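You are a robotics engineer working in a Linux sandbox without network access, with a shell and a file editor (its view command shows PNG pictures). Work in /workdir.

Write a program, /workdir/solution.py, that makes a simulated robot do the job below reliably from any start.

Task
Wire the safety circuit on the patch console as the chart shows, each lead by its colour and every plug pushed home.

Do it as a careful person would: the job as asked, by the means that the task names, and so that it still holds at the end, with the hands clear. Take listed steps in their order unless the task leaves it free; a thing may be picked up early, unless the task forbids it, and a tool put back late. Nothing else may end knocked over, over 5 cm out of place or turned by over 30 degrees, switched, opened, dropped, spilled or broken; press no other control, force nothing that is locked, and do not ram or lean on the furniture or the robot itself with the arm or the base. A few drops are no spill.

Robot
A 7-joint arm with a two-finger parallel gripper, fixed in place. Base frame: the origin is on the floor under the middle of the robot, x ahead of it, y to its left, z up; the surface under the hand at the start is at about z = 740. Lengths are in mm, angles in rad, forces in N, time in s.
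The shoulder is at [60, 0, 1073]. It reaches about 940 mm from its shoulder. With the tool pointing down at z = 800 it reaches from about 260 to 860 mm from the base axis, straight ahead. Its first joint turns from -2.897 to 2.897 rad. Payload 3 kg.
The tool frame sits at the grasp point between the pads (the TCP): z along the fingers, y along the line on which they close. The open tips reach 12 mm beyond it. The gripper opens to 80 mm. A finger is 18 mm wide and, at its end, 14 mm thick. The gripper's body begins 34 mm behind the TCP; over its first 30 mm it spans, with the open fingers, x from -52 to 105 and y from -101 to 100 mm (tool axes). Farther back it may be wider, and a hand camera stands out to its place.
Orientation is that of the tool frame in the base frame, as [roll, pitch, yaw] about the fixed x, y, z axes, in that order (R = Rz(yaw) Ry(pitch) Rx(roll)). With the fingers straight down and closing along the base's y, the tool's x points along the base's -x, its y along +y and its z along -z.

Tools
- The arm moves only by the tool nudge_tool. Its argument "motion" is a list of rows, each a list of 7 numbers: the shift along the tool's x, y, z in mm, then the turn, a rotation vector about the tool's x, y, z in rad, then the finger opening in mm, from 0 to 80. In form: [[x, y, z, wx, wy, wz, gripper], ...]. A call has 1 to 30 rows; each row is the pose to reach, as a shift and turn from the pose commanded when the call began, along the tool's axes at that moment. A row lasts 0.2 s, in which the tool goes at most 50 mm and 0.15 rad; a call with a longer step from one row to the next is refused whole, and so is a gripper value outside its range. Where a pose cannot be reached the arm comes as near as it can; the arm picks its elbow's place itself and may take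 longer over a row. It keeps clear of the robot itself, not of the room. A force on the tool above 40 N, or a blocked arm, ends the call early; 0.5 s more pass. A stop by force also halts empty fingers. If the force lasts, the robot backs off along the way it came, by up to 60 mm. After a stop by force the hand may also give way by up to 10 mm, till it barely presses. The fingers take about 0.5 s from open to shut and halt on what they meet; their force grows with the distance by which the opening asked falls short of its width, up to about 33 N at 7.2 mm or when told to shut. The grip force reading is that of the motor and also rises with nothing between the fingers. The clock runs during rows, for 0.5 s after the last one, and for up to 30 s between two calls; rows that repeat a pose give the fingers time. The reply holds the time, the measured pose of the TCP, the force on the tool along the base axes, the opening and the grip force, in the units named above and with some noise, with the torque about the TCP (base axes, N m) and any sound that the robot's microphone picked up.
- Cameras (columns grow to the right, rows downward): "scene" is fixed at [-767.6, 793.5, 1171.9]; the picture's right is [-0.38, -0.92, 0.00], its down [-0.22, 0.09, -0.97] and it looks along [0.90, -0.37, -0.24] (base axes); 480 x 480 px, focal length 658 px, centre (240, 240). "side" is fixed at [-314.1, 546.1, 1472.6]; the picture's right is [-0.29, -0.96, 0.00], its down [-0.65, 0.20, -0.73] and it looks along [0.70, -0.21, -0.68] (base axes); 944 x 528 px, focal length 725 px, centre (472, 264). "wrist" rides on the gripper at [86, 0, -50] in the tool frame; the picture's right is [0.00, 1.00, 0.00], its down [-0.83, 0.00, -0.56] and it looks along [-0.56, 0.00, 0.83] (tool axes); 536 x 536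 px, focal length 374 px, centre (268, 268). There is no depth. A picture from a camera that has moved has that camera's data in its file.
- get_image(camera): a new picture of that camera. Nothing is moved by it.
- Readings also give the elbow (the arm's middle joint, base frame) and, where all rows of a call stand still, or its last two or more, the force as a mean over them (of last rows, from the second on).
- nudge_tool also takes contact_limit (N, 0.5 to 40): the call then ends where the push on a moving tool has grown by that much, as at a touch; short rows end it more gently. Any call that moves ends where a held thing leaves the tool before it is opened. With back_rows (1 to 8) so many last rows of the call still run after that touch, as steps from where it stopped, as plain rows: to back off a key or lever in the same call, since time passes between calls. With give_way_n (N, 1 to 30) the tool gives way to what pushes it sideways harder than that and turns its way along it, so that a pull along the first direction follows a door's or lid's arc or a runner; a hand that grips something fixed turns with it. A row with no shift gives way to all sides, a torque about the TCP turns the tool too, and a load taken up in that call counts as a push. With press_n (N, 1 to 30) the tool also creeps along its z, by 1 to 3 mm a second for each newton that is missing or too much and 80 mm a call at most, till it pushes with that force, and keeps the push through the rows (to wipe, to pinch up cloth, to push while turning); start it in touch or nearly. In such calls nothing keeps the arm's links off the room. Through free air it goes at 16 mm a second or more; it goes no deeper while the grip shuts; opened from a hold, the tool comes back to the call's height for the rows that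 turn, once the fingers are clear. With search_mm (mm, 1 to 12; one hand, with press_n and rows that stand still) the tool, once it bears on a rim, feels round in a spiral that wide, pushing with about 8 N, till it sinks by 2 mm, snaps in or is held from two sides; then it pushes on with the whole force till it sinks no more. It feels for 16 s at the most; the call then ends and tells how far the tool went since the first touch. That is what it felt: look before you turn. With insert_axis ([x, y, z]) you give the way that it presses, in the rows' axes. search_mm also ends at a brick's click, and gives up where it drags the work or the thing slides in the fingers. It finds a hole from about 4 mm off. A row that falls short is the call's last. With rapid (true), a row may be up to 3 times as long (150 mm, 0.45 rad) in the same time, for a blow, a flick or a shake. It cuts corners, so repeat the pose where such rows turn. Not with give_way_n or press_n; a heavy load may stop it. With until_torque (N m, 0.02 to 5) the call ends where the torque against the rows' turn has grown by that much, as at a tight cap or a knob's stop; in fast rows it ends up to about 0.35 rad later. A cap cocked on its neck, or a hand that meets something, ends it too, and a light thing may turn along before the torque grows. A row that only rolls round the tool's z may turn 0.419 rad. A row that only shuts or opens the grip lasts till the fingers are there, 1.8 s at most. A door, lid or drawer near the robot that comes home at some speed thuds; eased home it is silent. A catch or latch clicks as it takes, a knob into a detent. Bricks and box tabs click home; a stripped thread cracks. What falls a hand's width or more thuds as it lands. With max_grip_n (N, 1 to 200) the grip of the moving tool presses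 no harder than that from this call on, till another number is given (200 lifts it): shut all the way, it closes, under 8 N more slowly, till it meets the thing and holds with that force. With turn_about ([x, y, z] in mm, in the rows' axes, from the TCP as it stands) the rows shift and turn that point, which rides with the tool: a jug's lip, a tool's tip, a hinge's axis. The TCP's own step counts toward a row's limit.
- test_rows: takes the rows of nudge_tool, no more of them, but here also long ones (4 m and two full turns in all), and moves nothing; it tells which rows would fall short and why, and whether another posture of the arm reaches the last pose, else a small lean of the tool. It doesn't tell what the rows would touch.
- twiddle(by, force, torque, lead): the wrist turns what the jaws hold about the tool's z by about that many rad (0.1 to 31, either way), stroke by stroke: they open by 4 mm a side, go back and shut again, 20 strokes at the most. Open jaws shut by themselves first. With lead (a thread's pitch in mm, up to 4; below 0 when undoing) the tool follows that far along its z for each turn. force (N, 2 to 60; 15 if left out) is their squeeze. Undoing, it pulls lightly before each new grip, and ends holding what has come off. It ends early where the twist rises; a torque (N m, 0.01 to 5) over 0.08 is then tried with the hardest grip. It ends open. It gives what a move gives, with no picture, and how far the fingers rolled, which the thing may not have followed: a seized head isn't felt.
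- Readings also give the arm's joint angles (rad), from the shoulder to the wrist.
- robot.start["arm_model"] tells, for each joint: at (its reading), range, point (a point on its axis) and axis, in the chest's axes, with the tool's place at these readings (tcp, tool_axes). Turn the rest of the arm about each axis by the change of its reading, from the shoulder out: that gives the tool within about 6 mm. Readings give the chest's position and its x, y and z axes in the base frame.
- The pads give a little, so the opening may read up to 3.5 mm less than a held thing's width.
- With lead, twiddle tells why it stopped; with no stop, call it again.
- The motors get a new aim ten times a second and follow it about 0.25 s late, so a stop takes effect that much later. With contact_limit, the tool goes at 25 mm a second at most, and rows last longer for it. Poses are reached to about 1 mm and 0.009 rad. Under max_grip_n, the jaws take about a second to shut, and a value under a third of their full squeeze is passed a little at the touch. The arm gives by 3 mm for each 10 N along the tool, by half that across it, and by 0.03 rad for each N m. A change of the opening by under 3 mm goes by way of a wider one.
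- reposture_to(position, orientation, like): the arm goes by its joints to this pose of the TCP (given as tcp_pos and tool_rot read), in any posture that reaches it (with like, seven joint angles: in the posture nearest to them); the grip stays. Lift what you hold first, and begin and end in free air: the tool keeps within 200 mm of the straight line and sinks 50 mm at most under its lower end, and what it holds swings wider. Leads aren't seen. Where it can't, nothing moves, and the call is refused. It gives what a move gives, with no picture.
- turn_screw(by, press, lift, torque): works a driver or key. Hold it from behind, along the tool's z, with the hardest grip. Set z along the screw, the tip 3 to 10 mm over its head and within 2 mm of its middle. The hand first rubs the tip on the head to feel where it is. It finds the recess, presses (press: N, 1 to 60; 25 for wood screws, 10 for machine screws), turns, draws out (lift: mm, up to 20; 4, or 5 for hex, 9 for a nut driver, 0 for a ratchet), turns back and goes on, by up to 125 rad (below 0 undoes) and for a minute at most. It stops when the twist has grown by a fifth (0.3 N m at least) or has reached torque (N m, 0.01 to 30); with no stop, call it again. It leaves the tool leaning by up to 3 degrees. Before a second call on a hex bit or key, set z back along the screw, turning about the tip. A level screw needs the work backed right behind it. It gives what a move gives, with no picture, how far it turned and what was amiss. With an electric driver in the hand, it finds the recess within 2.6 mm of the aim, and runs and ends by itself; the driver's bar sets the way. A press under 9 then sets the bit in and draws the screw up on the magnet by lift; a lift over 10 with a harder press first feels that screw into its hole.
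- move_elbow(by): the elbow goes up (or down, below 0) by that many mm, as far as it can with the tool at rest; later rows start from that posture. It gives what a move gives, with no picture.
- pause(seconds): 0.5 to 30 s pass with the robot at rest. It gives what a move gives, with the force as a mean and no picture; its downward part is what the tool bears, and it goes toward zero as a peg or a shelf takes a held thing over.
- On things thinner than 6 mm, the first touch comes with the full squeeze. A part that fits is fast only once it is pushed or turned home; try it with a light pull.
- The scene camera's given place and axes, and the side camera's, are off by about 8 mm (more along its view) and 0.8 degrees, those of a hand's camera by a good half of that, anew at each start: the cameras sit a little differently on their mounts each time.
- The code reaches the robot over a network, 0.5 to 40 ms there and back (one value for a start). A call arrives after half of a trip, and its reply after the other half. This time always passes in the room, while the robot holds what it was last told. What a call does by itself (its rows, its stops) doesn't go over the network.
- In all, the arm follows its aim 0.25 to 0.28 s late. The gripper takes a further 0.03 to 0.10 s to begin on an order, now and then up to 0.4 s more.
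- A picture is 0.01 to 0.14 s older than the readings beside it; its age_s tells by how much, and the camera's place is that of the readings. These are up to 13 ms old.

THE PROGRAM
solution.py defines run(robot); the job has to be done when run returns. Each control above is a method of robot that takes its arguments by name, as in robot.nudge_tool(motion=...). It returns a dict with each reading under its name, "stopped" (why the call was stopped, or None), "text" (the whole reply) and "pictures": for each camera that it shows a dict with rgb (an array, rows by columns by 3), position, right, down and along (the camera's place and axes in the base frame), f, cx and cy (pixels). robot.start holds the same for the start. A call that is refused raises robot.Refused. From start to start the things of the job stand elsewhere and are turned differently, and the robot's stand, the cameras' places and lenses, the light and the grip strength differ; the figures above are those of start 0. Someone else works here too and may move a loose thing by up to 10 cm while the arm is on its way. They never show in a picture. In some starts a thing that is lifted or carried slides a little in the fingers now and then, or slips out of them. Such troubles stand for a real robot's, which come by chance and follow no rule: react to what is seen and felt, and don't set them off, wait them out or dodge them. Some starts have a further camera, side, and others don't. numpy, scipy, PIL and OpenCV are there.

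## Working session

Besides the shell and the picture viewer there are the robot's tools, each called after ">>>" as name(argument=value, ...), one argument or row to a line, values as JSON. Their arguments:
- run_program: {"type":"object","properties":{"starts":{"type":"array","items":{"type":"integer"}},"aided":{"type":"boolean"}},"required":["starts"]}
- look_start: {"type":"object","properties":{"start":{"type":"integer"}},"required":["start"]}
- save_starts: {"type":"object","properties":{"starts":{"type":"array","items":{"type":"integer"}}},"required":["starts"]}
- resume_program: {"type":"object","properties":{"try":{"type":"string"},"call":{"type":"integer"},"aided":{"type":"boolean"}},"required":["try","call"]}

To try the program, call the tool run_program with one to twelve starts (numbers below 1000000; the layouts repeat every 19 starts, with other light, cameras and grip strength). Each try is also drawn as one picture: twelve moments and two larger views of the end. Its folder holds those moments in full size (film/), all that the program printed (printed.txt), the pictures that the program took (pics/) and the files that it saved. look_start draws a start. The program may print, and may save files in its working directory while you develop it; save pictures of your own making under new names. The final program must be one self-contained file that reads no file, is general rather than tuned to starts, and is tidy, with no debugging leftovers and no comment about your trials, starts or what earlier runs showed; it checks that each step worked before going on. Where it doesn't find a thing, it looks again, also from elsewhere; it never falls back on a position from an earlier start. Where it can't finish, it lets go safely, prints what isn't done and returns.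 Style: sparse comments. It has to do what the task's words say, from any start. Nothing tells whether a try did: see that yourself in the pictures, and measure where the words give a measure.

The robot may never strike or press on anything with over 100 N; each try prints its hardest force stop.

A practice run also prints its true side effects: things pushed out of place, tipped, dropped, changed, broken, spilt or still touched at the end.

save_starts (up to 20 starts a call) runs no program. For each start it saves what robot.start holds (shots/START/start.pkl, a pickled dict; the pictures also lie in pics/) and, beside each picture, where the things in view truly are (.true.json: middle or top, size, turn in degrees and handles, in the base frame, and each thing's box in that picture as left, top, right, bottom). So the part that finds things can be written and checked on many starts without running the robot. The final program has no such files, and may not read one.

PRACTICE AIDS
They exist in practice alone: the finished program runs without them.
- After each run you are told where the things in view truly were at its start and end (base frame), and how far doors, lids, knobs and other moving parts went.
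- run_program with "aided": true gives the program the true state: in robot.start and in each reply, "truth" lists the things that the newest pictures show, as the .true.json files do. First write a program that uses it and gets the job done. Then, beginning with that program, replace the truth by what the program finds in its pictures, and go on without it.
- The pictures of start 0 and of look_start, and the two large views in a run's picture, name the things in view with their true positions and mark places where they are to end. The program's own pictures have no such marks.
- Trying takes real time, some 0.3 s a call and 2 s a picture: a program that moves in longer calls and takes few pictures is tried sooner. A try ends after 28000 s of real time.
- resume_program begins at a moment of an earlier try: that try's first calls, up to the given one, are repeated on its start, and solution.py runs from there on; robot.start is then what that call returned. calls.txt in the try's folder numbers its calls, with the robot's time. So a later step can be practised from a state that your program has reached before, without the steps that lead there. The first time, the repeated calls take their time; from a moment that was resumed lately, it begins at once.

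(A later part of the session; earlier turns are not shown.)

>>> run_program(
  starts=[7,13],
)

```text
start 7: the program crashed; ended at 397 s after 339 calls; force stops 2, the hardest at 56 N; side effects: none; picture: runs/008_start7/film.png
truly, at the start (base frame, mm): red lead middle [570.0, 289.0, 744.0]; red plug middle [528.0, 427.0, 746.0], turned 19.0 degrees; red plug middle [569.0, 436.0, 746.0], turned 28.0 degrees; yellow lead middle [206.0, 580.0, 744.0]; yellow plug middle [289.0, 458.0, 746.0], turned -45.0 degrees; yellow plug middle [322.0, 490.0, 746.0], turned -47.0 degrees; green lead middle [530.0, 210.0, 743.0]; green plug middle [416.0, 305.0, 746.0], turned 124.0 degrees; green plug middle [449.0, 329.0, 746.0], turned -76.0 degrees; black lead middle [391.0, 645.0, 743.0]; black plug middle [490.0, 537.0, 746.0], turned 135.0 degrees; black plug middle [517.0, 569.0, 746.0], turned 128.0 degrees; blue lead middle [290.0, 500.0, 743.0]; blue plug middle [424.0, 442.0, 746.0], turned 159.0 degrees; blue plug middle [435.0, 483.0, 746.0], turned -122.0 degrees
truly, at the end (base frame, mm): red lead middle [521.0, 411.0, 761.0]; red plug middle [490.0, 596.0, 782.0], turned -43.0 degrees; red plug middle [627.0, 461.0, 782.0], turned 90.0 degrees; yellow lead middle [376.0, 505.0, 748.0]; yellow plug middle [303.0, 384.0, 746.0], turned -142.0 degrees; yellow plug middle [435.0, 352.0, 750.0], turned -32.0 degrees; green lead middle [497.0, 353.0, 760.0]; green plug middle [559.0, 529.0, 782.0], turned 109.0 degrees; green plug middle [460.0, 335.0, 747.0], turned -1.0 degrees; black lead middle [527.0, 387.0, 761.0]; black plug middle [593.0, 495.0, 782.0], turned -45.0 degrees; black plug middle [695.0, 393.0, 782.0],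 turned -45.0 degrees; blue lead middle [530.0, 388.0, 768.0]; blue plug middle [729.0, 360.0, 782.0], turned -50.0 degrees; blue plug middle [525.0, 563.0, 782.0], turned 144.0 degrees
the plug isn't square in the fingers
the way to the socket is blocked
the plug didn't snap home
the plug has moved
Traceback (most recent call last):
  File "solution.py", line 922, in wire
    self.step()
    ~~~~~~~~~^^
  File "solution.py", line 914, in step
    self.insert(index, self.take(plug, grip))
                       ~~~~~~~~~^^^^^^^^^^^^
  File "solution.py", line 832, in take
    raise Trouble("the plug has moved")
<run_path>.Trouble: the plug has moved

During handling of the above exception, another exception occurred:

Traceback (most recent call last):
  File "solution.py", line 938, in run
    job.wire()
    ~~~~~~~~^^
  File "solution.py", line 927, in wire
    self.let_go()
    ~~~~~~~~~~~^^
  File "solution.py", line 883, in let_go
    arm.grip(max(arm.opening, arm.width + 10))
    ~~~~~~~~^^^^^^^^^^^^^^^^^^^^^^^^^^^^^^^^^^
  File "solution.py", line 562, in grip
    self.go(opening=opening, rest=2)
    ~~~~~~~^^^^^^^^^^^^^^^^^^^^^^^^^
  File "solution.py", line 545, in go
    self.read(self.robot.nudge_tool(motion=[self.row(*pose) for pose in batch], **options))
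              ~~~~~~~~~~~~~~~~~~~~~^^^^^^^^^^^^^^^^^^^^^^^^^^^^^^^^^^^^^^^^^^^^^^^^^^^^^^^
Refused: 89.7 is not a number from 0 to 80

start 13: the program crashed; ended at 391 s after 313 calls; force stops 1, the hardest at 40 N; side effects: none; picture: runs/008_start13/film.png
truly, at the start (base frame, mm): red lead middle [680.0, 376.0, 743.0]; red plug middle [562.0, 463.0, 746.0], turned 138.0 degrees; red plug middle [592.0, 493.0, 746.0], turned 139.0 degrees; yellow lead middle [364.0, 552.0, 743.0]; yellow plug middle [451.0, 434.0, 746.0], turned 171.0 degrees; yellow plug middle [481.0, 464.0, 746.0], turned 165.0 degrees; green lead middle [439.0, 271.0, 742.0]; green plug middle [353.0, 389.0, 746.0], turned 63.0 degrees; green plug middle [390.0, 408.0, 746.0], turned 67.0 degrees; black lead middle [353.0, 671.0, 743.0]; black plug middle [453.0, 564.0, 746.0], turned 135.0 degrees; black plug middle [479.0, 596.0, 746.0], turned 129.0 degrees; blue lead middle [269.0, 599.0, 743.0]; blue plug middle [376.0, 493.0, 746.0], turned 154.0 degrees; blue plug middle [397.0, 535.0, 746.0], turned -84.0 degrees
truly, at the end (base frame, mm): red lead middle [486.0, 335.0, 750.0]; red plug middle [518.0, 439.0, 746.0], turned 32.0 degrees; red plug middle [528.0, 463.0, 746.0], turned -84.0 degrees; yellow lead middle [387.0, 503.0, 756.0]; yellow plug middle [554.0, 384.0, 747.0], turned 3.0 degrees; yellow plug middle [388.0, 700.0, 782.0], turned 139.0 degrees; green lead middle [495.0, 384.0, 759.0]; green plug middle [356.0, 391.0, 746.0], turned 25.0 degrees; green plug middle [524.0, 564.0, 782.0], turned -117.0 degrees; black lead middle [516.0, 388.0, 759.0]; black plug middle [659.0, 429.0, 782.0], turned 64.0 degrees; black plug middle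 [557.0, 531.0, 782.0], turned -67.0 degrees; blue lead middle [333.0, 582.0, 753.0]; blue plug middle [396.0, 470.0, 746.0], turned -136.0 degrees; blue plug middle [489.0, 599.0, 782.0], turned 146.0 degrees; wiring chart middle [707.0, 698.0, 908.0], turned -35.0 degrees
the plug didn't snap home
the plug didn't snap home
the plug didn't snap home
the plug has moved
Traceback (most recent call last):
  File "solution.py", line 922, in wire
    self.step()
    ~~~~~~~~~^^
  File "solution.py", line 914, in step
    self.insert(index, self.take(plug, grip))
                       ~~~~~~~~~^^^^^^^^^^^^
  File "solution.py", line 832, in take
    raise Trouble("the plug has moved")
<run_path>.Trouble: the plug has moved

During handling of the above exception, another exception occurred:

Traceback (most recent call last):
  File "solution.py", line 938, in run
    job.wire()
    ~~~~~~~~^^
  File "solution.py", line 927, in wire
    self.let_go()
    ~~~~~~~~~~~^^
  File "solution.py", line 883, in let_go
    arm.grip(max(arm.opening, arm.width + 10))
    ~~~~~~~~^^^^^^^^^^^^^^^^^^^^^^^^^^^^^^^^^^
  File "solution.py", line 562, in grip
    self.go(opening=opening, rest=2)
    ~~~~~~~^^^^^^^^^^^^^^^^^^^^^^^^^
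  File "solution.py", line 545, in go
    self.read(self.robot.nudge_tool(motion=[self.row(*pose) for pose in batch], **options))
              ~~~~~~~~~~~~~~~~~~~~~^^^^^^^^^^^^^^^^^^^^^^^^^^^^^^^^^^^^^^^^^^^^^^^^^^^^^^^
Refused: 90.1 is not a number from 0 to 80
```

```bash
cd /workdir && ls && cat mk.sh && wc -l src/* && cat src/00_head.py src/10_view.py src/20_console.py
```

```text
ba0.pkl
ba0.py
base0.py
dbg.py
dv.py
lib.py
mk.sh
old
pics
runs
shots
solution.py
src
start0
t1.py
t2.py
t3.py
v1.py
v10.py
v2.py
v3.py
v4.py
v5.py
v6.py
v7.py
v8.py
v9.py
view
#!/bin/bash
cd /workdir
(cat src/[0-9]*.py; echo; echo "def DBG(*a): pass"; echo "LOG=PIC=NOTE=SAVE=DBG") > lib.py
cat src/[0-9]*.py dbg.py $1 > solution.py
   68 src/00_head.py
   58 src/10_view.py
  127 src/20_console.py
  174 src/30_table.py
  158 src/40_arm.py
  145 src/50_plan.py
  210 src/60_job.py
  940 total
"""Wire the patch console as its chart shows.

Lengths are in mm and angles in rad. Once the console is found, all places are in its frame:
the origin is on the table under the middle of the face, x runs into the face, y left, z up.
"""
import itertools
from dataclasses import dataclass

import cv2
import numpy as np
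from scipy import ndimage
from scipy.optimize import least_squares, minimize
from scipy.spatial.transform import Rotation

rad = np.radians
norm = np.linalg.norm
AHEAD, LEFT, UP = np.eye(3)

COLOURS = ("red", "yellow", "green", "black", "blue")
TABLE_Z, TABLE_DEPTH, TABLE_HALF = 740.0, 292.0, 480.0
CONSOLE_HALF, CONSOLE_DEPTH, CONSOLE_TOP = 256.0, 90.0, 104.0
PITCH, SOCKET_Z, RING, RING_Z = 48.0, 42.0, 7.0, 41.4
SOCKETS = np.array([[0.0, (4.5 - i) * PITCH, SOCKET_Z] for i in range(10)])
RINGS = SOCKETS + (RING_Z - SOCKET_Z) * UP
# A plug's own frame has its origin in the middle of the body and x along the pin.
BODY_HALF, BODY_SIDE, PIN, SLEEVE = 15.0, 6.0, 18.0, 11.0


def wrap(angle):
    return (angle + np.pi) % (2 * np.pi) - np.pi


def heading(yaw):
    return np.stack([np.cos(yaw), np.sin(yaw), np.zeros_like(yaw, float)], -1)


def azimuth(v):
    return np.arctan2(v[..., 1], v[..., 0])


def turn(vector):
    return cv2.Rodrigues(np.asarray(vector, float))[0]


def turn_vector(matrix):
    return Rotation.from_matrix(matrix).as_rotvec()


def hand(yaw, tilt):
    """Tool axes with the camera behind and the fingers leaning forward, towards yaw."""
    z = heading(yaw) * np.sin(tilt) - UP * np.cos(tilt)
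    x = -heading(yaw) * np.cos(tilt) - UP * np.sin(tilt)
    return np.column_stack([x, heading(yaw + np.pi / 2), z])


def at_height(place, z):
    return np.array([place[0], place[1], z], float)


def lattice(xs, ys, zs=(0.0,)):
    return np.stack(np.meshgrid(xs, ys, zs, indexing="ij"), -1).reshape(-1, 3).astype(float)


def disc(radius):
    size = 2 * max(1, int(round(radius))) + 1
    return cv2.getStructuringElement(cv2.MORPH_ELLIPSE, (size, size))


class Frame:
    """The console's place and yaw in the base frame, and the error of the hand camera's mount."""

    def __init__(self, state=(0, 0, TABLE_Z, 0, 0, 0, 0, 0, 0, 0)):
        self.set(state)

    def set(self, state):
        self.state = np.array(state, float)
        self.origin, self.yaw = self.state[:3], self.state[3]
        self.axes = turn(self.yaw * UP)
        self.camera_shift, self.camera_turn = self.state[4:7], turn(self.state[7:])

    def base(self, points):
        return self.origin + points @ self.axes.T

    def local(self, points):
        return (points - self.origin) @ self.axes


class View:
    """A picture of the hand camera."""

    def __init__(self, picture, frame):
        self.rgb = np.ascontiguousarray(picture["rgb"])
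        self.given_place = np.array(picture["position"], float)
        axes = np.column_stack([picture["right"], picture["down"], picture["along"]])
        self.given_axes = Rotation.from_matrix(axes).as_matrix()
        self.f = float(picture["f"])
        self.centre = np.array([picture["cx"], picture["cy"]]) - 0.5
        self.size = np.array(self.rgb.shape[1::-1])
        self.frame = frame

    def pose(self, frame=None):
        frame = frame or self.frame
        place = frame.local(self.given_place + self.given_axes @ frame.camera_shift)
        return place, frame.axes.T @ self.given_axes @ frame.camera_turn

    def project(self, points, frame=None):
        place, axes = self.pose(frame)
        q = (points - place) @ axes
        return q[..., :2] / np.maximum(q[..., 2:], 1e-3) * self.f + self.centre

    def rays(self, pixels):
        flat = (np.asarray(pixels, float) - self.centre) / self.f
        return np.concatenate([flat, np.ones_like(flat[..., :1])], -1) @ self.pose()[1].T

    def shows(self, points):
        """Which points lie in the picture, and not behind the wide open fingers."""
        pixels = self.project(points)
        u, v = np.moveaxis((pixels - self.centre) / self.f, -1, 0)
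        inside = np.all((pixels >= 2) & (pixels <= self.size - 3), -1)
        return inside & ((v < 0.25) | (abs(u) < 0.33))

    def sample(self, points):
        pixels = np.clip(self.project(points), -9, 9999).astype(np.float32)
        return cv2.remap(self.rgb, pixels[..., 0], pixels[..., 1], cv2.INTER_LINEAR)


def round_spots(view, contrast, thinnest):
    """Centre pixel and the two half axes of each compact spot of ink."""
    grey = view.rgb.min(2)
    paper = cv2.morphologyEx(grey, cv2.MORPH_CLOSE, disc(14))
    ink = cv2.morphologyEx((grey < contrast * paper).astype(np.uint8), cv2.MORPH_OPEN, disc(thinnest))
    for outline in cv2.findContours(ink, cv2.RETR_EXTERNAL, cv2.CHAIN_APPROX_NONE)[0]:
        m = cv2.moments(outline)
        if m["m00"] >= max(6, 0.82 * cv2.contourArea(cv2.convexHull(outline))):
            spread = np.linalg.eigvalsh([[m["mu20"], m["mu11"]], [m["mu11"], m["mu02"]]]) / m["m00"]
            yield np.array([m["m10"], m["m01"]]) / m["m00"], 2 * np.sqrt(np.maximum(spread, 0)) + 0.5


def socket_row(view):
    """The longest evenly spaced row of rings: count, span in pitches, middle, yaw into the face."""
    camera, spots = view.pose()[0], []
    for pixel, half_axes in round_spots(view, 0.62, 1):
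        ray = view.rays(pixel)
        depth = (RING_Z - camera[2]) / min(ray[2], -1e-3)
        short, long = half_axes * depth / view.f
        if 0.7 * RING < long < 1.5 * RING and short > 0.35 * RING:
            spots.append(camera + ray * depth)
    best = (0, 0, None, None)
    for a, b in itertools.combinations(spots, 2):
        steps = round(norm(b - a) / PITCH)
        if not 3 <= steps < len(RINGS) or abs(norm(b - a) / steps / PITCH - 1) > 0.035:
            continue
        marks = np.linspace(a, b, steps + 1)
        count = int((norm(marks[:, None] - spots, axis=2).min(1) < 4).sum())
        if count > best[0]:
            facing = np.cross(UP, b - a)
            best = (count, steps, (a + b) / 2, azimuth(facing * np.sign(facing @ (a - camera))))
    return best


def peak(scores):
    """Column and row of the highest score to a fraction of a pixel, or None on the border."""
    y, x = np.unravel_index(scores.argmax(), scores.shape)
    if not (0 < y < scores.shape[0] - 1 and 0 < x < scores.shape[1] - 1):
        return None
    offsets = [(a - c) / (2 * (a - 2 * b + c) - 1e-9) for a, b, c in (scores[y, x - 1:x + 2], scores[y - 1:y + 2, x])]
    return np.array([x, y]) + offsets


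def find_ring(view, ring, reach, step=0.25):
    """The pixel of a socket's ring, looked for within reach of its expected place."""
    g = np.arange(-9 - reach, 9 + reach + step / 2, step)
    patch = ring + g[None, :, None] * LEFT + g[:, None, None] * UP
    if not view.shows(patch[::len(g) - 1, ::len(g) - 1]).all():
        return None
    g = np.arange(-9, 9 + step / 2, step)
    r = np.hypot(g[None], g[:, None])
    template = np.clip((r - RING) * 1.5 + 0.5, 0, 1) + 0.35 * np.exp(-((r - 2.7) / 0.7) ** 2)
    grey = view.sample(patch).min(2).astype(np.float32)
    scores = cv2.matchTemplate(grey, template.astype(np.float32), cv2.TM_CCOEFF_NORMED)
    at = peak(scores)
    if at is None or scores.max() < 0.82:
        return None
    return view.project(ring + np.array([0, *(at * step - reach)]))


def calibrate(frame, views):
    """Fit the frame to the rings in the views; True if enough of them were seen and agree."""
    def misses(state):
        trial = Frame(state)
        rows = [(state[2:3] - TABLE_Z) / 0.5, state[4:7] / 4.0, state[7:] / 0.01]
        for view, rings, pixels in sightings:
            miss = view.project(rings, trial) - pixels
            rows += [miss.mean(0) / 0.35, (miss - miss.mean(0)).ravel() / 0.2]
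        return np.concatenate(rows)

    for reach in (18, 10, 4, 2):
        sightings = []
        for view in views:
            found = [(ring, find_ring(view, ring, reach)) for ring in RINGS]
            found = [(ring, pixel) for ring, pixel in found if pixel is not None]
            if found:
                sightings.append((view, *map(np.array, zip(*found))))
        fit = least_squares(misses, frame.state, loss="soft_l1", x_scale="jac")
        frame.set(fit.x)
    seen = {tuple(ring) for _, rings, _ in sightings for ring in rings}
    return len(sightings) >= 4 and len(seen) == len(RINGS) and np.median(abs(fit.fun)) < 1


# The leads' hues, in a picture that has been divided by the table's colour.
HUES = {"red": (0.68, -0.37, -0.31), "yellow": (0.32, 0.20, -0.52),
        "green": (-0.37, 0.34, 0.03), "blue": (-0.49, -0.20, 0.69)}


def colour_scores(ratio, ground, fringe=1):
    """For each colour, about 1 where the picture has it and 0 on a ground of the given brightness."""
    level = ratio.mean(-1)
    chroma = (ratio - level[..., None]) / (level[..., None] + 0.1)
    scores = {}
    for colour, hue in HUES.items():
        along = chroma @ hue / norm(hue)
        across = np.sqrt(np.maximum((chroma ** 2).sum(-1) - along ** 2, 0))
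        scores[colour] = np.clip((along - 0.6 * across) / norm(hue), 0, 1)
    # Black plastic is bluer than a shadow on the table.
    darkness = 1 - ratio[..., :2].mean(-1) / ground
    cool = np.clip(chroma[..., 2] - chroma[..., 0], -0.2, 0.2)
    coloured = cv2.dilate(np.clip(3 * np.max(list(scores.values()), 0) - 1.2, 0, 1), disc(fringe))
    scores["black"] = np.clip(0.56 + 2 * (darkness + 2 * cool - 0.66), 0, 1) * (1 - coloured)
    return scores


def read_chart(view):
    """The colours of the chart's ten terminal dots from left to right, or None."""
    count = len(SOCKETS)
    spots = np.array([pixel for pixel, (short, long) in round_spots(view, 0.72, 2)
                      if long < 12 and long < 1.9 * short]).reshape(-1, 2)
    smooth = cv2.blur(view.rgb, (3, 3)).astype(float)
    scores = colour_scores(smooth / np.maximum(cv2.dilate(smooth, disc(9)), 1), 1.0)
    even = np.linspace(0, 1, count)
    for a, b in itertools.permutations(spots, 2):
        if view.rays(a)[1] - view.rays(b)[1] < 0.25 or abs(a[1] - b[1]) > 0.5 * abs(a[0] - b[0]):
            continue
        for skew in np.linspace(-0.4, 0.4, 17):
            marks = a + np.outer(even * (1 + skew) / (1 + skew * even), b - a)
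            gaps = norm(marks[:, None] - spots, axis=2)
            if gaps.min(1).max() < 0.008 * norm(b - a) + 1:
                dots = spots[gaps.argmin(1)].round().astype(int)
                colours = [max(COLOURS, key=lambda c: scores[c][v, u]) for u, v in dots]
                if sorted(colours) == sorted(2 * COLOURS):
                    return colours
    return None
```

```bash
cd /workdir && cat src/30_table.py src/40_arm.py
```

```text
@dataclass
class Plug:
    colour: str
    place: np.ndarray
    yaw: float
    score: float = 1.0

    def point(self, along):
        return self.place + along * heading(self.yaw)

    def covers(self, points):
        offsets = (points - self.point(-4)) @ turn(self.yaw * UP)
        return (abs(offsets[..., 0]) < 28) & (abs(offsets[..., 1]) < 10)


def on_table(points):
    x, y = points[..., 0], abs(points[..., 1])
    return (x > -TABLE_DEPTH) & (y < TABLE_HALF) & ((x < -1) | (y > CONSOLE_HALF + 25))


def plug_pattern():
    """Points round a plug seen from above, weighted by whether they should have its colour."""
    parts = [(lattice(np.arange(-13, 14, 2), np.arange(-4.5, 5, 1.5)), 0.50),
             (lattice(np.arange(-32, -16, 2), (-1, 0, 1)), 0.13),
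             (lattice(np.arange(-13, 14, 2), (-10, 10)), -0.12),
             (lattice(np.arange(-27, -18, 2), (-6, 6)), -0.08),
             (lattice(np.arange(18, 29, 2), (-3, 0, 3)), -0.17)]
    weights = [np.full(len(points), share / len(points)) for points, share in parts]
    return np.concatenate([points for points, _ in parts]), np.concatenate(weights)


class TableMap:
    """The table from above, one cell to the mm, put together from views."""

    LOW = np.array([-TABLE_DEPTH - 20, -TABLE_HALF])
    PATTERN, WEIGHTS = plug_pattern()

    def __init__(self, views):
        xs, ys = np.arange(self.LOW[0], 60), np.arange(self.LOW[1], TABLE_HALF)
        grid = lattice(xs, ys, (4,)).reshape(len(xs), len(ys), 3)
        seen = np.array([view.shows(grid) & on_table(grid) for view in views])
        pictures = np.array([view.sample(grid) for view in views])
        self.seen = seen.any(0)
        self.tint = np.median(pictures[seen], 0) if seen.any() else np.ones(3)
        far = [np.where(shown, norm(grid - view.pose()[0], axis=2), np.inf) for view, shown in zip(views, seen)]
        nearest = np.argmin(far, 0)
        ratio, ground = np.ones(grid.shape), np.ones(grid.shape[:2])
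        for k in np.flatnonzero(seen.any((1, 2))):
            filled = ndimage.distance_transform_edt(~seen[k], return_distances=False, return_indices=True)
            part, own = pictures[k][tuple(filled)] / self.tint, nearest == k
            level = np.clip(part[..., :2].mean(-1) * 100, 0, 255).astype(np.uint8)
            ratio[own], ground[own] = part[own], np.maximum(cv2.medianBlur(level, 51), 35)[own] / 100
        self.scores = {c: np.clip(2.5 * s - 0.9, 0, 1) * self.seen for c, s in colour_scores(ratio, ground).items()}
        self.taken = np.max(list(self.scores.values()), 0)
        self.rgb = np.clip(ratio * self.tint * self.seen[..., None], 0, 255).astype(np.uint8) #DBG

    def read(self, image, points):
        cells = np.moveaxis(points[..., :2] - self.LOW, -1, 0)
        return ndimage.map_coordinates(image, cells, order=1)

    def evidence(self, colour):
        """1 on the colour, -1 on bare table, 0 where something else may hide it."""
        return self.scores[colour] - self.seen * (1 - self.taken)

    def plugs(self, colour):
        """The plugs of a colour that lie on the table, the clearest first."""
        evidence = self.evidence(colour)
        thick = cv2.filter2D((evidence > 0.3).astype(np.float32), -1, disc(6) / disc(6).sum())
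        seeds = np.argwhere(thick[::2, ::2] > 0.55) * 2 + self.LOW
        if not len(seeds):
            return []
        seeds = np.column_stack([seeds, np.full(len(seeds), BODY_SIDE)])

        def match(places, yaw):
            return self.read(evidence, places[..., None, :] + self.PATTERN @ turn(yaw * UP).T) @ self.WEIGHTS

        yaws = rad(np.arange(0, 360, 10))
        fits = np.array([match(seeds, yaw) for yaw in yaws])
        found = []
        while fits.max() > 0.5 and len(found) < 4:
            k, i = np.unravel_index(fits.argmax(), fits.shape)
            x, y, yaw = descend(lambda p: -match(at_height(p, 0), p[2]), [*seeds[i, :2], yaws[k]], (1, 1, 0.08))
            place = np.array([x, y, BODY_SIDE])
            if not any(other.covers(place) for other in found):
                found.append(Plug(colour, place, wrap(yaw), float(match(place, yaw))))
            fits[:, found[-1].covers(seeds)] = fits[:, i] = 0
        return sorted(found, key=lambda p: -p.score)

    def cable(self, plug, length=420, step=4.0, beam=60):
        """Points along the plug's cable, from the end of its sleeve as far as it can be followed."""
        evidence = cv2.GaussianBlur(self.evidence(plug.colour), (0, 0), 1.0)
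        bends = rad(np.arange(-24, 25, 6))
        paths = plug.point(-BODY_HALF - SLEEVE)[None, None]
        yaws, totals = np.array([plug.yaw + np.pi]), np.zeros(1)
        best, best_total = paths[0], 0.0
        for _ in range(int(length / step)):
            new_yaws = (yaws[:, None] + bends).ravel()
            parents = np.repeat(np.arange(len(yaws)), len(bends))
            tips = paths[parents, -1] + step * heading(new_yaws)
            gains = self.read(evidence, tips) - 0.1 - 3 * np.tile(bends, len(yaws)) ** 2
            order = np.argsort(-(totals[parents] + gains))
            cells = np.column_stack([tips[order, :2] / 1.5, new_yaws[order] / 0.2]).round()
            keep = order[np.sort(np.unique(cells, axis=0, return_index=True)[1])][:beam]
            paths = np.concatenate([paths[parents[keep]], tips[keep, None]], 1)
            yaws, totals = new_yaws[keep], totals[parents[keep]] + gains[keep]
            if totals[0] > best_total:
                best, best_total = paths[0], totals[0]
            elif totals[0] < best_total - 5:
                break
        return best * (1, 1, 0)


def descend(cost, start, steps):
    """A local minimum of the cost."""
    simplex = np.vstack([np.zeros(len(steps)), np.eye(len(steps))])
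    start, steps = np.asarray(start, float), np.asarray(steps, float)
    options = {"initial_simplex": simplex, "xatol": 0.03, "fatol": np.inf, "maxfev": 300}
    found = minimize(lambda x: cost(start + x * steps), simplex[0], method="Nelder-Mead", options=options)
    return start + found.x * steps


def plug_solids():
    """Corner points of the body, with its rounded edges, and of the sleeve."""
    signs = lattice((-1, 1), (-1, 1), (-1, 1))
    half = np.array([BODY_HALF, BODY_SIDE, BODY_SIDE])
    body = np.concatenate([signs * (half - 1.1 * (1 - axis)) for axis in np.eye(3)])
    ring = np.roll(heading(rad(np.arange(0, 360, 45))), 1, axis=1)
    sleeve = np.concatenate([4.2 * ring - BODY_HALF * AHEAD, 2.8 * ring - (BODY_HALF + SLEEVE) * AHEAD])
    return body, sleeve


class Outline:
    """Matches a plug's outline to the part of a view round its expected place."""

    SOLIDS, ZOOM = plug_solids(), 3

    def __init__(self, view, colour, place, tint):
        self.view = view
        reach = 45 * view.f / norm(place - view.pose()[0])
        self.corner = np.clip(view.project(place) - reach, 0, view.size - 9).astype(int)
        (u, v), size = self.corner, int(2 * reach)
        ratio = cv2.resize(view.rgb[v:v + size, u:u + size], None, fx=self.ZOOM, fy=self.ZOOM) / tint
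        scores = colour_scores(ratio, np.percentile(ratio[..., :2].mean(-1), 55), 4)
        own, taken = (np.clip(2.5 * s - 0.9, 0, 1) for s in (scores[colour], np.max(list(scores.values()), 0)))
        self.evidence = (own - (1 - taken) - 0.1 * (taken - own)).astype(np.float32)

    def mask(self, place, axes):
        mask = np.zeros(self.evidence.shape, np.uint8)
        for solid in self.SOLIDS:
            pixels = (self.view.project(place + solid @ axes.T) - self.corner + 0.5) * self.ZOOM - 0.5
            hull = cv2.convexHull(np.clip(pixels * 16, -1e5, 1e5).round().astype(np.int32))
            cv2.fillConvexPoly(mask, hull, 1, shift=4)
        return mask

    def match(self, place, axes):
        """The evidence inside the outline: its sum and its mean."""
        mask = self.mask(place, axes)
        mean = cv2.mean(self.evidence, mask)[0]
        return mean * cv2.countNonZero(mask), mean


def refine_plug(view, plug, tint):
    """The plug as a close view shows it."""
    outline = Outline(view, plug.colour, plug.place, tint)

    def match(p):
        return outline.match(at_height(p, BODY_SIDE), turn(p[2] * UP))

    pose = [*plug.place[:2], plug.yaw]
    for size in (3, 1):
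        pose = descend(lambda p: -match(p)[0], pose, size * np.array([1, 1, 0.05]))
    return Plug(plug.colour, at_height(pose, BODY_SIDE), wrap(pose[2]), match(pose)[1])


class Kinematics:
    def __init__(self, start):
        model = start["arm_model"]
        chest = np.array(start["chest position"], float)
        self.zero = np.array(model["at"], float)
        self.low, self.high = np.array(model["range"], float).T
        self.points = np.array(model["point"], float) + chest
        self.axes = np.array(model["axis"], float)
        self.axes /= norm(self.axes, axis=1, keepdims=True)
        self.tcp = np.array(model["tcp"], float) + chest
        self.tool = Rotation.from_matrix(np.array(model["tool_axes"], float).T).as_matrix()

    def forward(self, q):
        """Tool place, tool axes, and the point and direction of each joint's axis."""
        R, shift = np.eye(3), np.zeros(3)
        points, axes = np.empty((7, 3)), np.empty((7, 3))
        for i in range(7):
            points[i], axes[i] = R @ self.points[i] + shift, R @ self.axes[i]
            R = R @ turn(self.axes[i] * (q[i] - self.zero[i]))
            shift = points[i] - R @ self.points[i]
        return R @ self.tcp + shift, R @ self.tool, points, axes

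    def solve(self, place, R, q, margin):
        """Joint angles near q that reach the pose, or None."""
        low, high = self.low + margin, self.high - margin
        q = np.clip(q, low, high)
        for _ in range(25):
            p, now, points, axes = self.forward(q)
            miss = np.concatenate([(place - p) / 300, cv2.Rodrigues(R @ now.T)[0].ravel()])
            if norm(miss) < 2e-3:
                return q
            J = np.vstack([np.cross(axes, p - points).T / 300, axes.T])
            for _ in range(3):
                step = J.T @ np.linalg.solve(J @ J.T + 1e-3 * np.eye(6), miss)
                stuck = ((q <= low) & (step < 0)) | ((q >= high) & (step > 0))
                if not stuck.any():
                    break
                J[:, stuck] = 0
            q = np.clip(q + step * min(1, 0.4 / max(abs(step).max(), 1e-9)), low, high)
        return None


class Arm:
    """Moves the hand by place, yaw and tilt. Its yaw is unwrapped, as far as the wrist has turned."""

    def __init__(self, robot, frame):
        self.robot, self.frame = robot, frame
        self.kinematics = Kinematics(robot.start)
        self.opening = 80.0
        self.base_yaw = 0.0
        self.heard = ""
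        self.read(robot.start)
        self.aim, self.aim_axes = self.base_place, self.base_axes

    def read(self, reply):
        self.base_place = np.array(reply["tcp_pos"], float)
        self.base_axes = Rotation.from_euler("xyz", reply["tool_rot"]).as_matrix()
        self.base_yaw += wrap(azimuth(self.base_axes[:, 1]) - np.pi / 2 - self.base_yaw)
        self.joints = np.array(reply["joint angles"], float)
        self.width = reply["gripper_width"]
        self.force = np.array(reply.get("mean force", reply["wrist_force"]), float) @ self.frame.axes
        self.stopped = reply.get("stopped")
        self.heard += "".join(line for line in reply.get("text", "").splitlines() if line.startswith("heard"))
        self.reply = reply #DBG

    @property
    def place(self):
        return self.frame.local(self.base_place)

    @property
    def axes(self):
        return self.frame.axes.T @ self.base_axes

    @property
    def yaw(self):
        return self.base_yaw - self.frame.yaw

    @property
    def tilt(self):
        return np.arctan2(self.base_axes[:, 2] @ heading(self.base_yaw), -self.base_axes[2, 2])

    def unwrap(self, place, yaw):
        """The yaw plus the whole turns that bring it into the wrist's range."""
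        middle = azimuth(self.frame.base(place)) - self.frame.yaw + rad(45)
        return middle + wrap(yaw - middle)

    def posture(self, place, yaw, tilt, margin=0.1):
        """Joint angles with the elbow up that reach the pose, or None."""
        target = self.frame.base(place)
        roll = azimuth(target) - self.frame.yaw - self.unwrap(place, yaw)
        for swing in (0, 0.8, -0.8):
            seed = np.array([azimuth(target) + 1.2 * swing, 0.5, -swing, 2.3, 0, 0.6, roll])
            q = self.kinematics.solve(target, self.frame.axes @ hand(yaw, tilt), seed, margin)
            if q is not None and abs(q[2]) < 1.2:
                return q
        return None

    def go(self, place=None, yaw=None, tilt=None, opening=None, step=44.0, rest=0, **options):
        """Move straight to the pose; True if the hand got there."""
        p0, yaw0, tilt0 = self.place, self.yaw, self.tilt
        place = p0 if place is None else np.array(place, float)
        yaw = yaw0 if yaw is None else self.unwrap(place, yaw)
        tilt = tilt0 if tilt is None else tilt
        self.opening = self.opening if opening is None else float(opening)
        angle = np.hypot(yaw - yaw0, tilt - tilt0)
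        count = int(max(1, np.ceil(norm(place - p0) / step), np.ceil(angle / 0.135)))
        poses = [(self.frame.base(p0 + (place - p0) * t),
                  self.frame.axes @ hand(yaw0 + (yaw - yaw0) * t, tilt0 + (tilt - tilt0) * t))
                 for t in np.arange(1, count + 1) / count]
        # The hand misses its aim a little; a short move keeps that miss, a long one doesn't.
        if norm(place - p0) < 25:
            self.aim = self.base_place
        if angle < 0.03:
            self.aim_axes = self.base_axes
        while poses:
            batch, poses = poses[:20], poses[20:]
            batch += batch[-1:] * (0 if poses else rest)
            self.read(self.robot.nudge_tool(motion=[self.row(*pose) for pose in batch], **options))
            self.aim, self.aim_axes = batch[-1]
            miss = turn_vector(self.aim_axes.T @ self.base_axes)
            DBG(self, "go", miss) #DBG
            if self.stopped or norm(self.base_place - self.aim) > 8 or norm(miss) > 0.05:
                self.aim, self.aim_axes = self.base_place, self.base_axes
                return False
            self.aim = self.aim + 0.3 * (self.base_place - self.aim)
            self.aim_axes = self.aim_axes @ turn(0.3 * miss)
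        return True

    def row(self, place, axes):
        w = turn_vector(self.aim_axes.T @ axes)
        shift = self.aim_axes.T @ (place - self.aim)
        return [*map(float, shift), *map(float, w * (norm(w) > 0.005)), self.opening]

    def grip(self, opening):
        self.go(opening=opening, rest=2)

    def untwist(self):
        """Bring the elbow back up if it has swung aside; needs free air all round."""
        like = self.posture(self.place, self.yaw, self.tilt)
        if like is None or abs(like - self.joints).max() < 0.5:
            return
        angles = Rotation.from_matrix(self.base_axes).as_euler("xyz")
        try:
            self.read(self.robot.reposture_to(position=self.base_place.tolist(), orientation=angles.tolist(),
                                              like=like.tolist()))
        except self.robot.Refused:
            LOG("reposture refused") #DBG
            return
        self.base_yaw = self.unwrap(self.place, self.yaw) + self.frame.yaw
        DBG(self, "reposture", np.zeros(3)) #DBG
        self.aim, self.aim_axes = self.base_place, self.base_axes

    def look(self):
        picture = self.robot.get_image(camera="wrist")["pictures"]["wrist"]
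        PIC(self, picture) #DBG
        return View(picture, self.frame)
```

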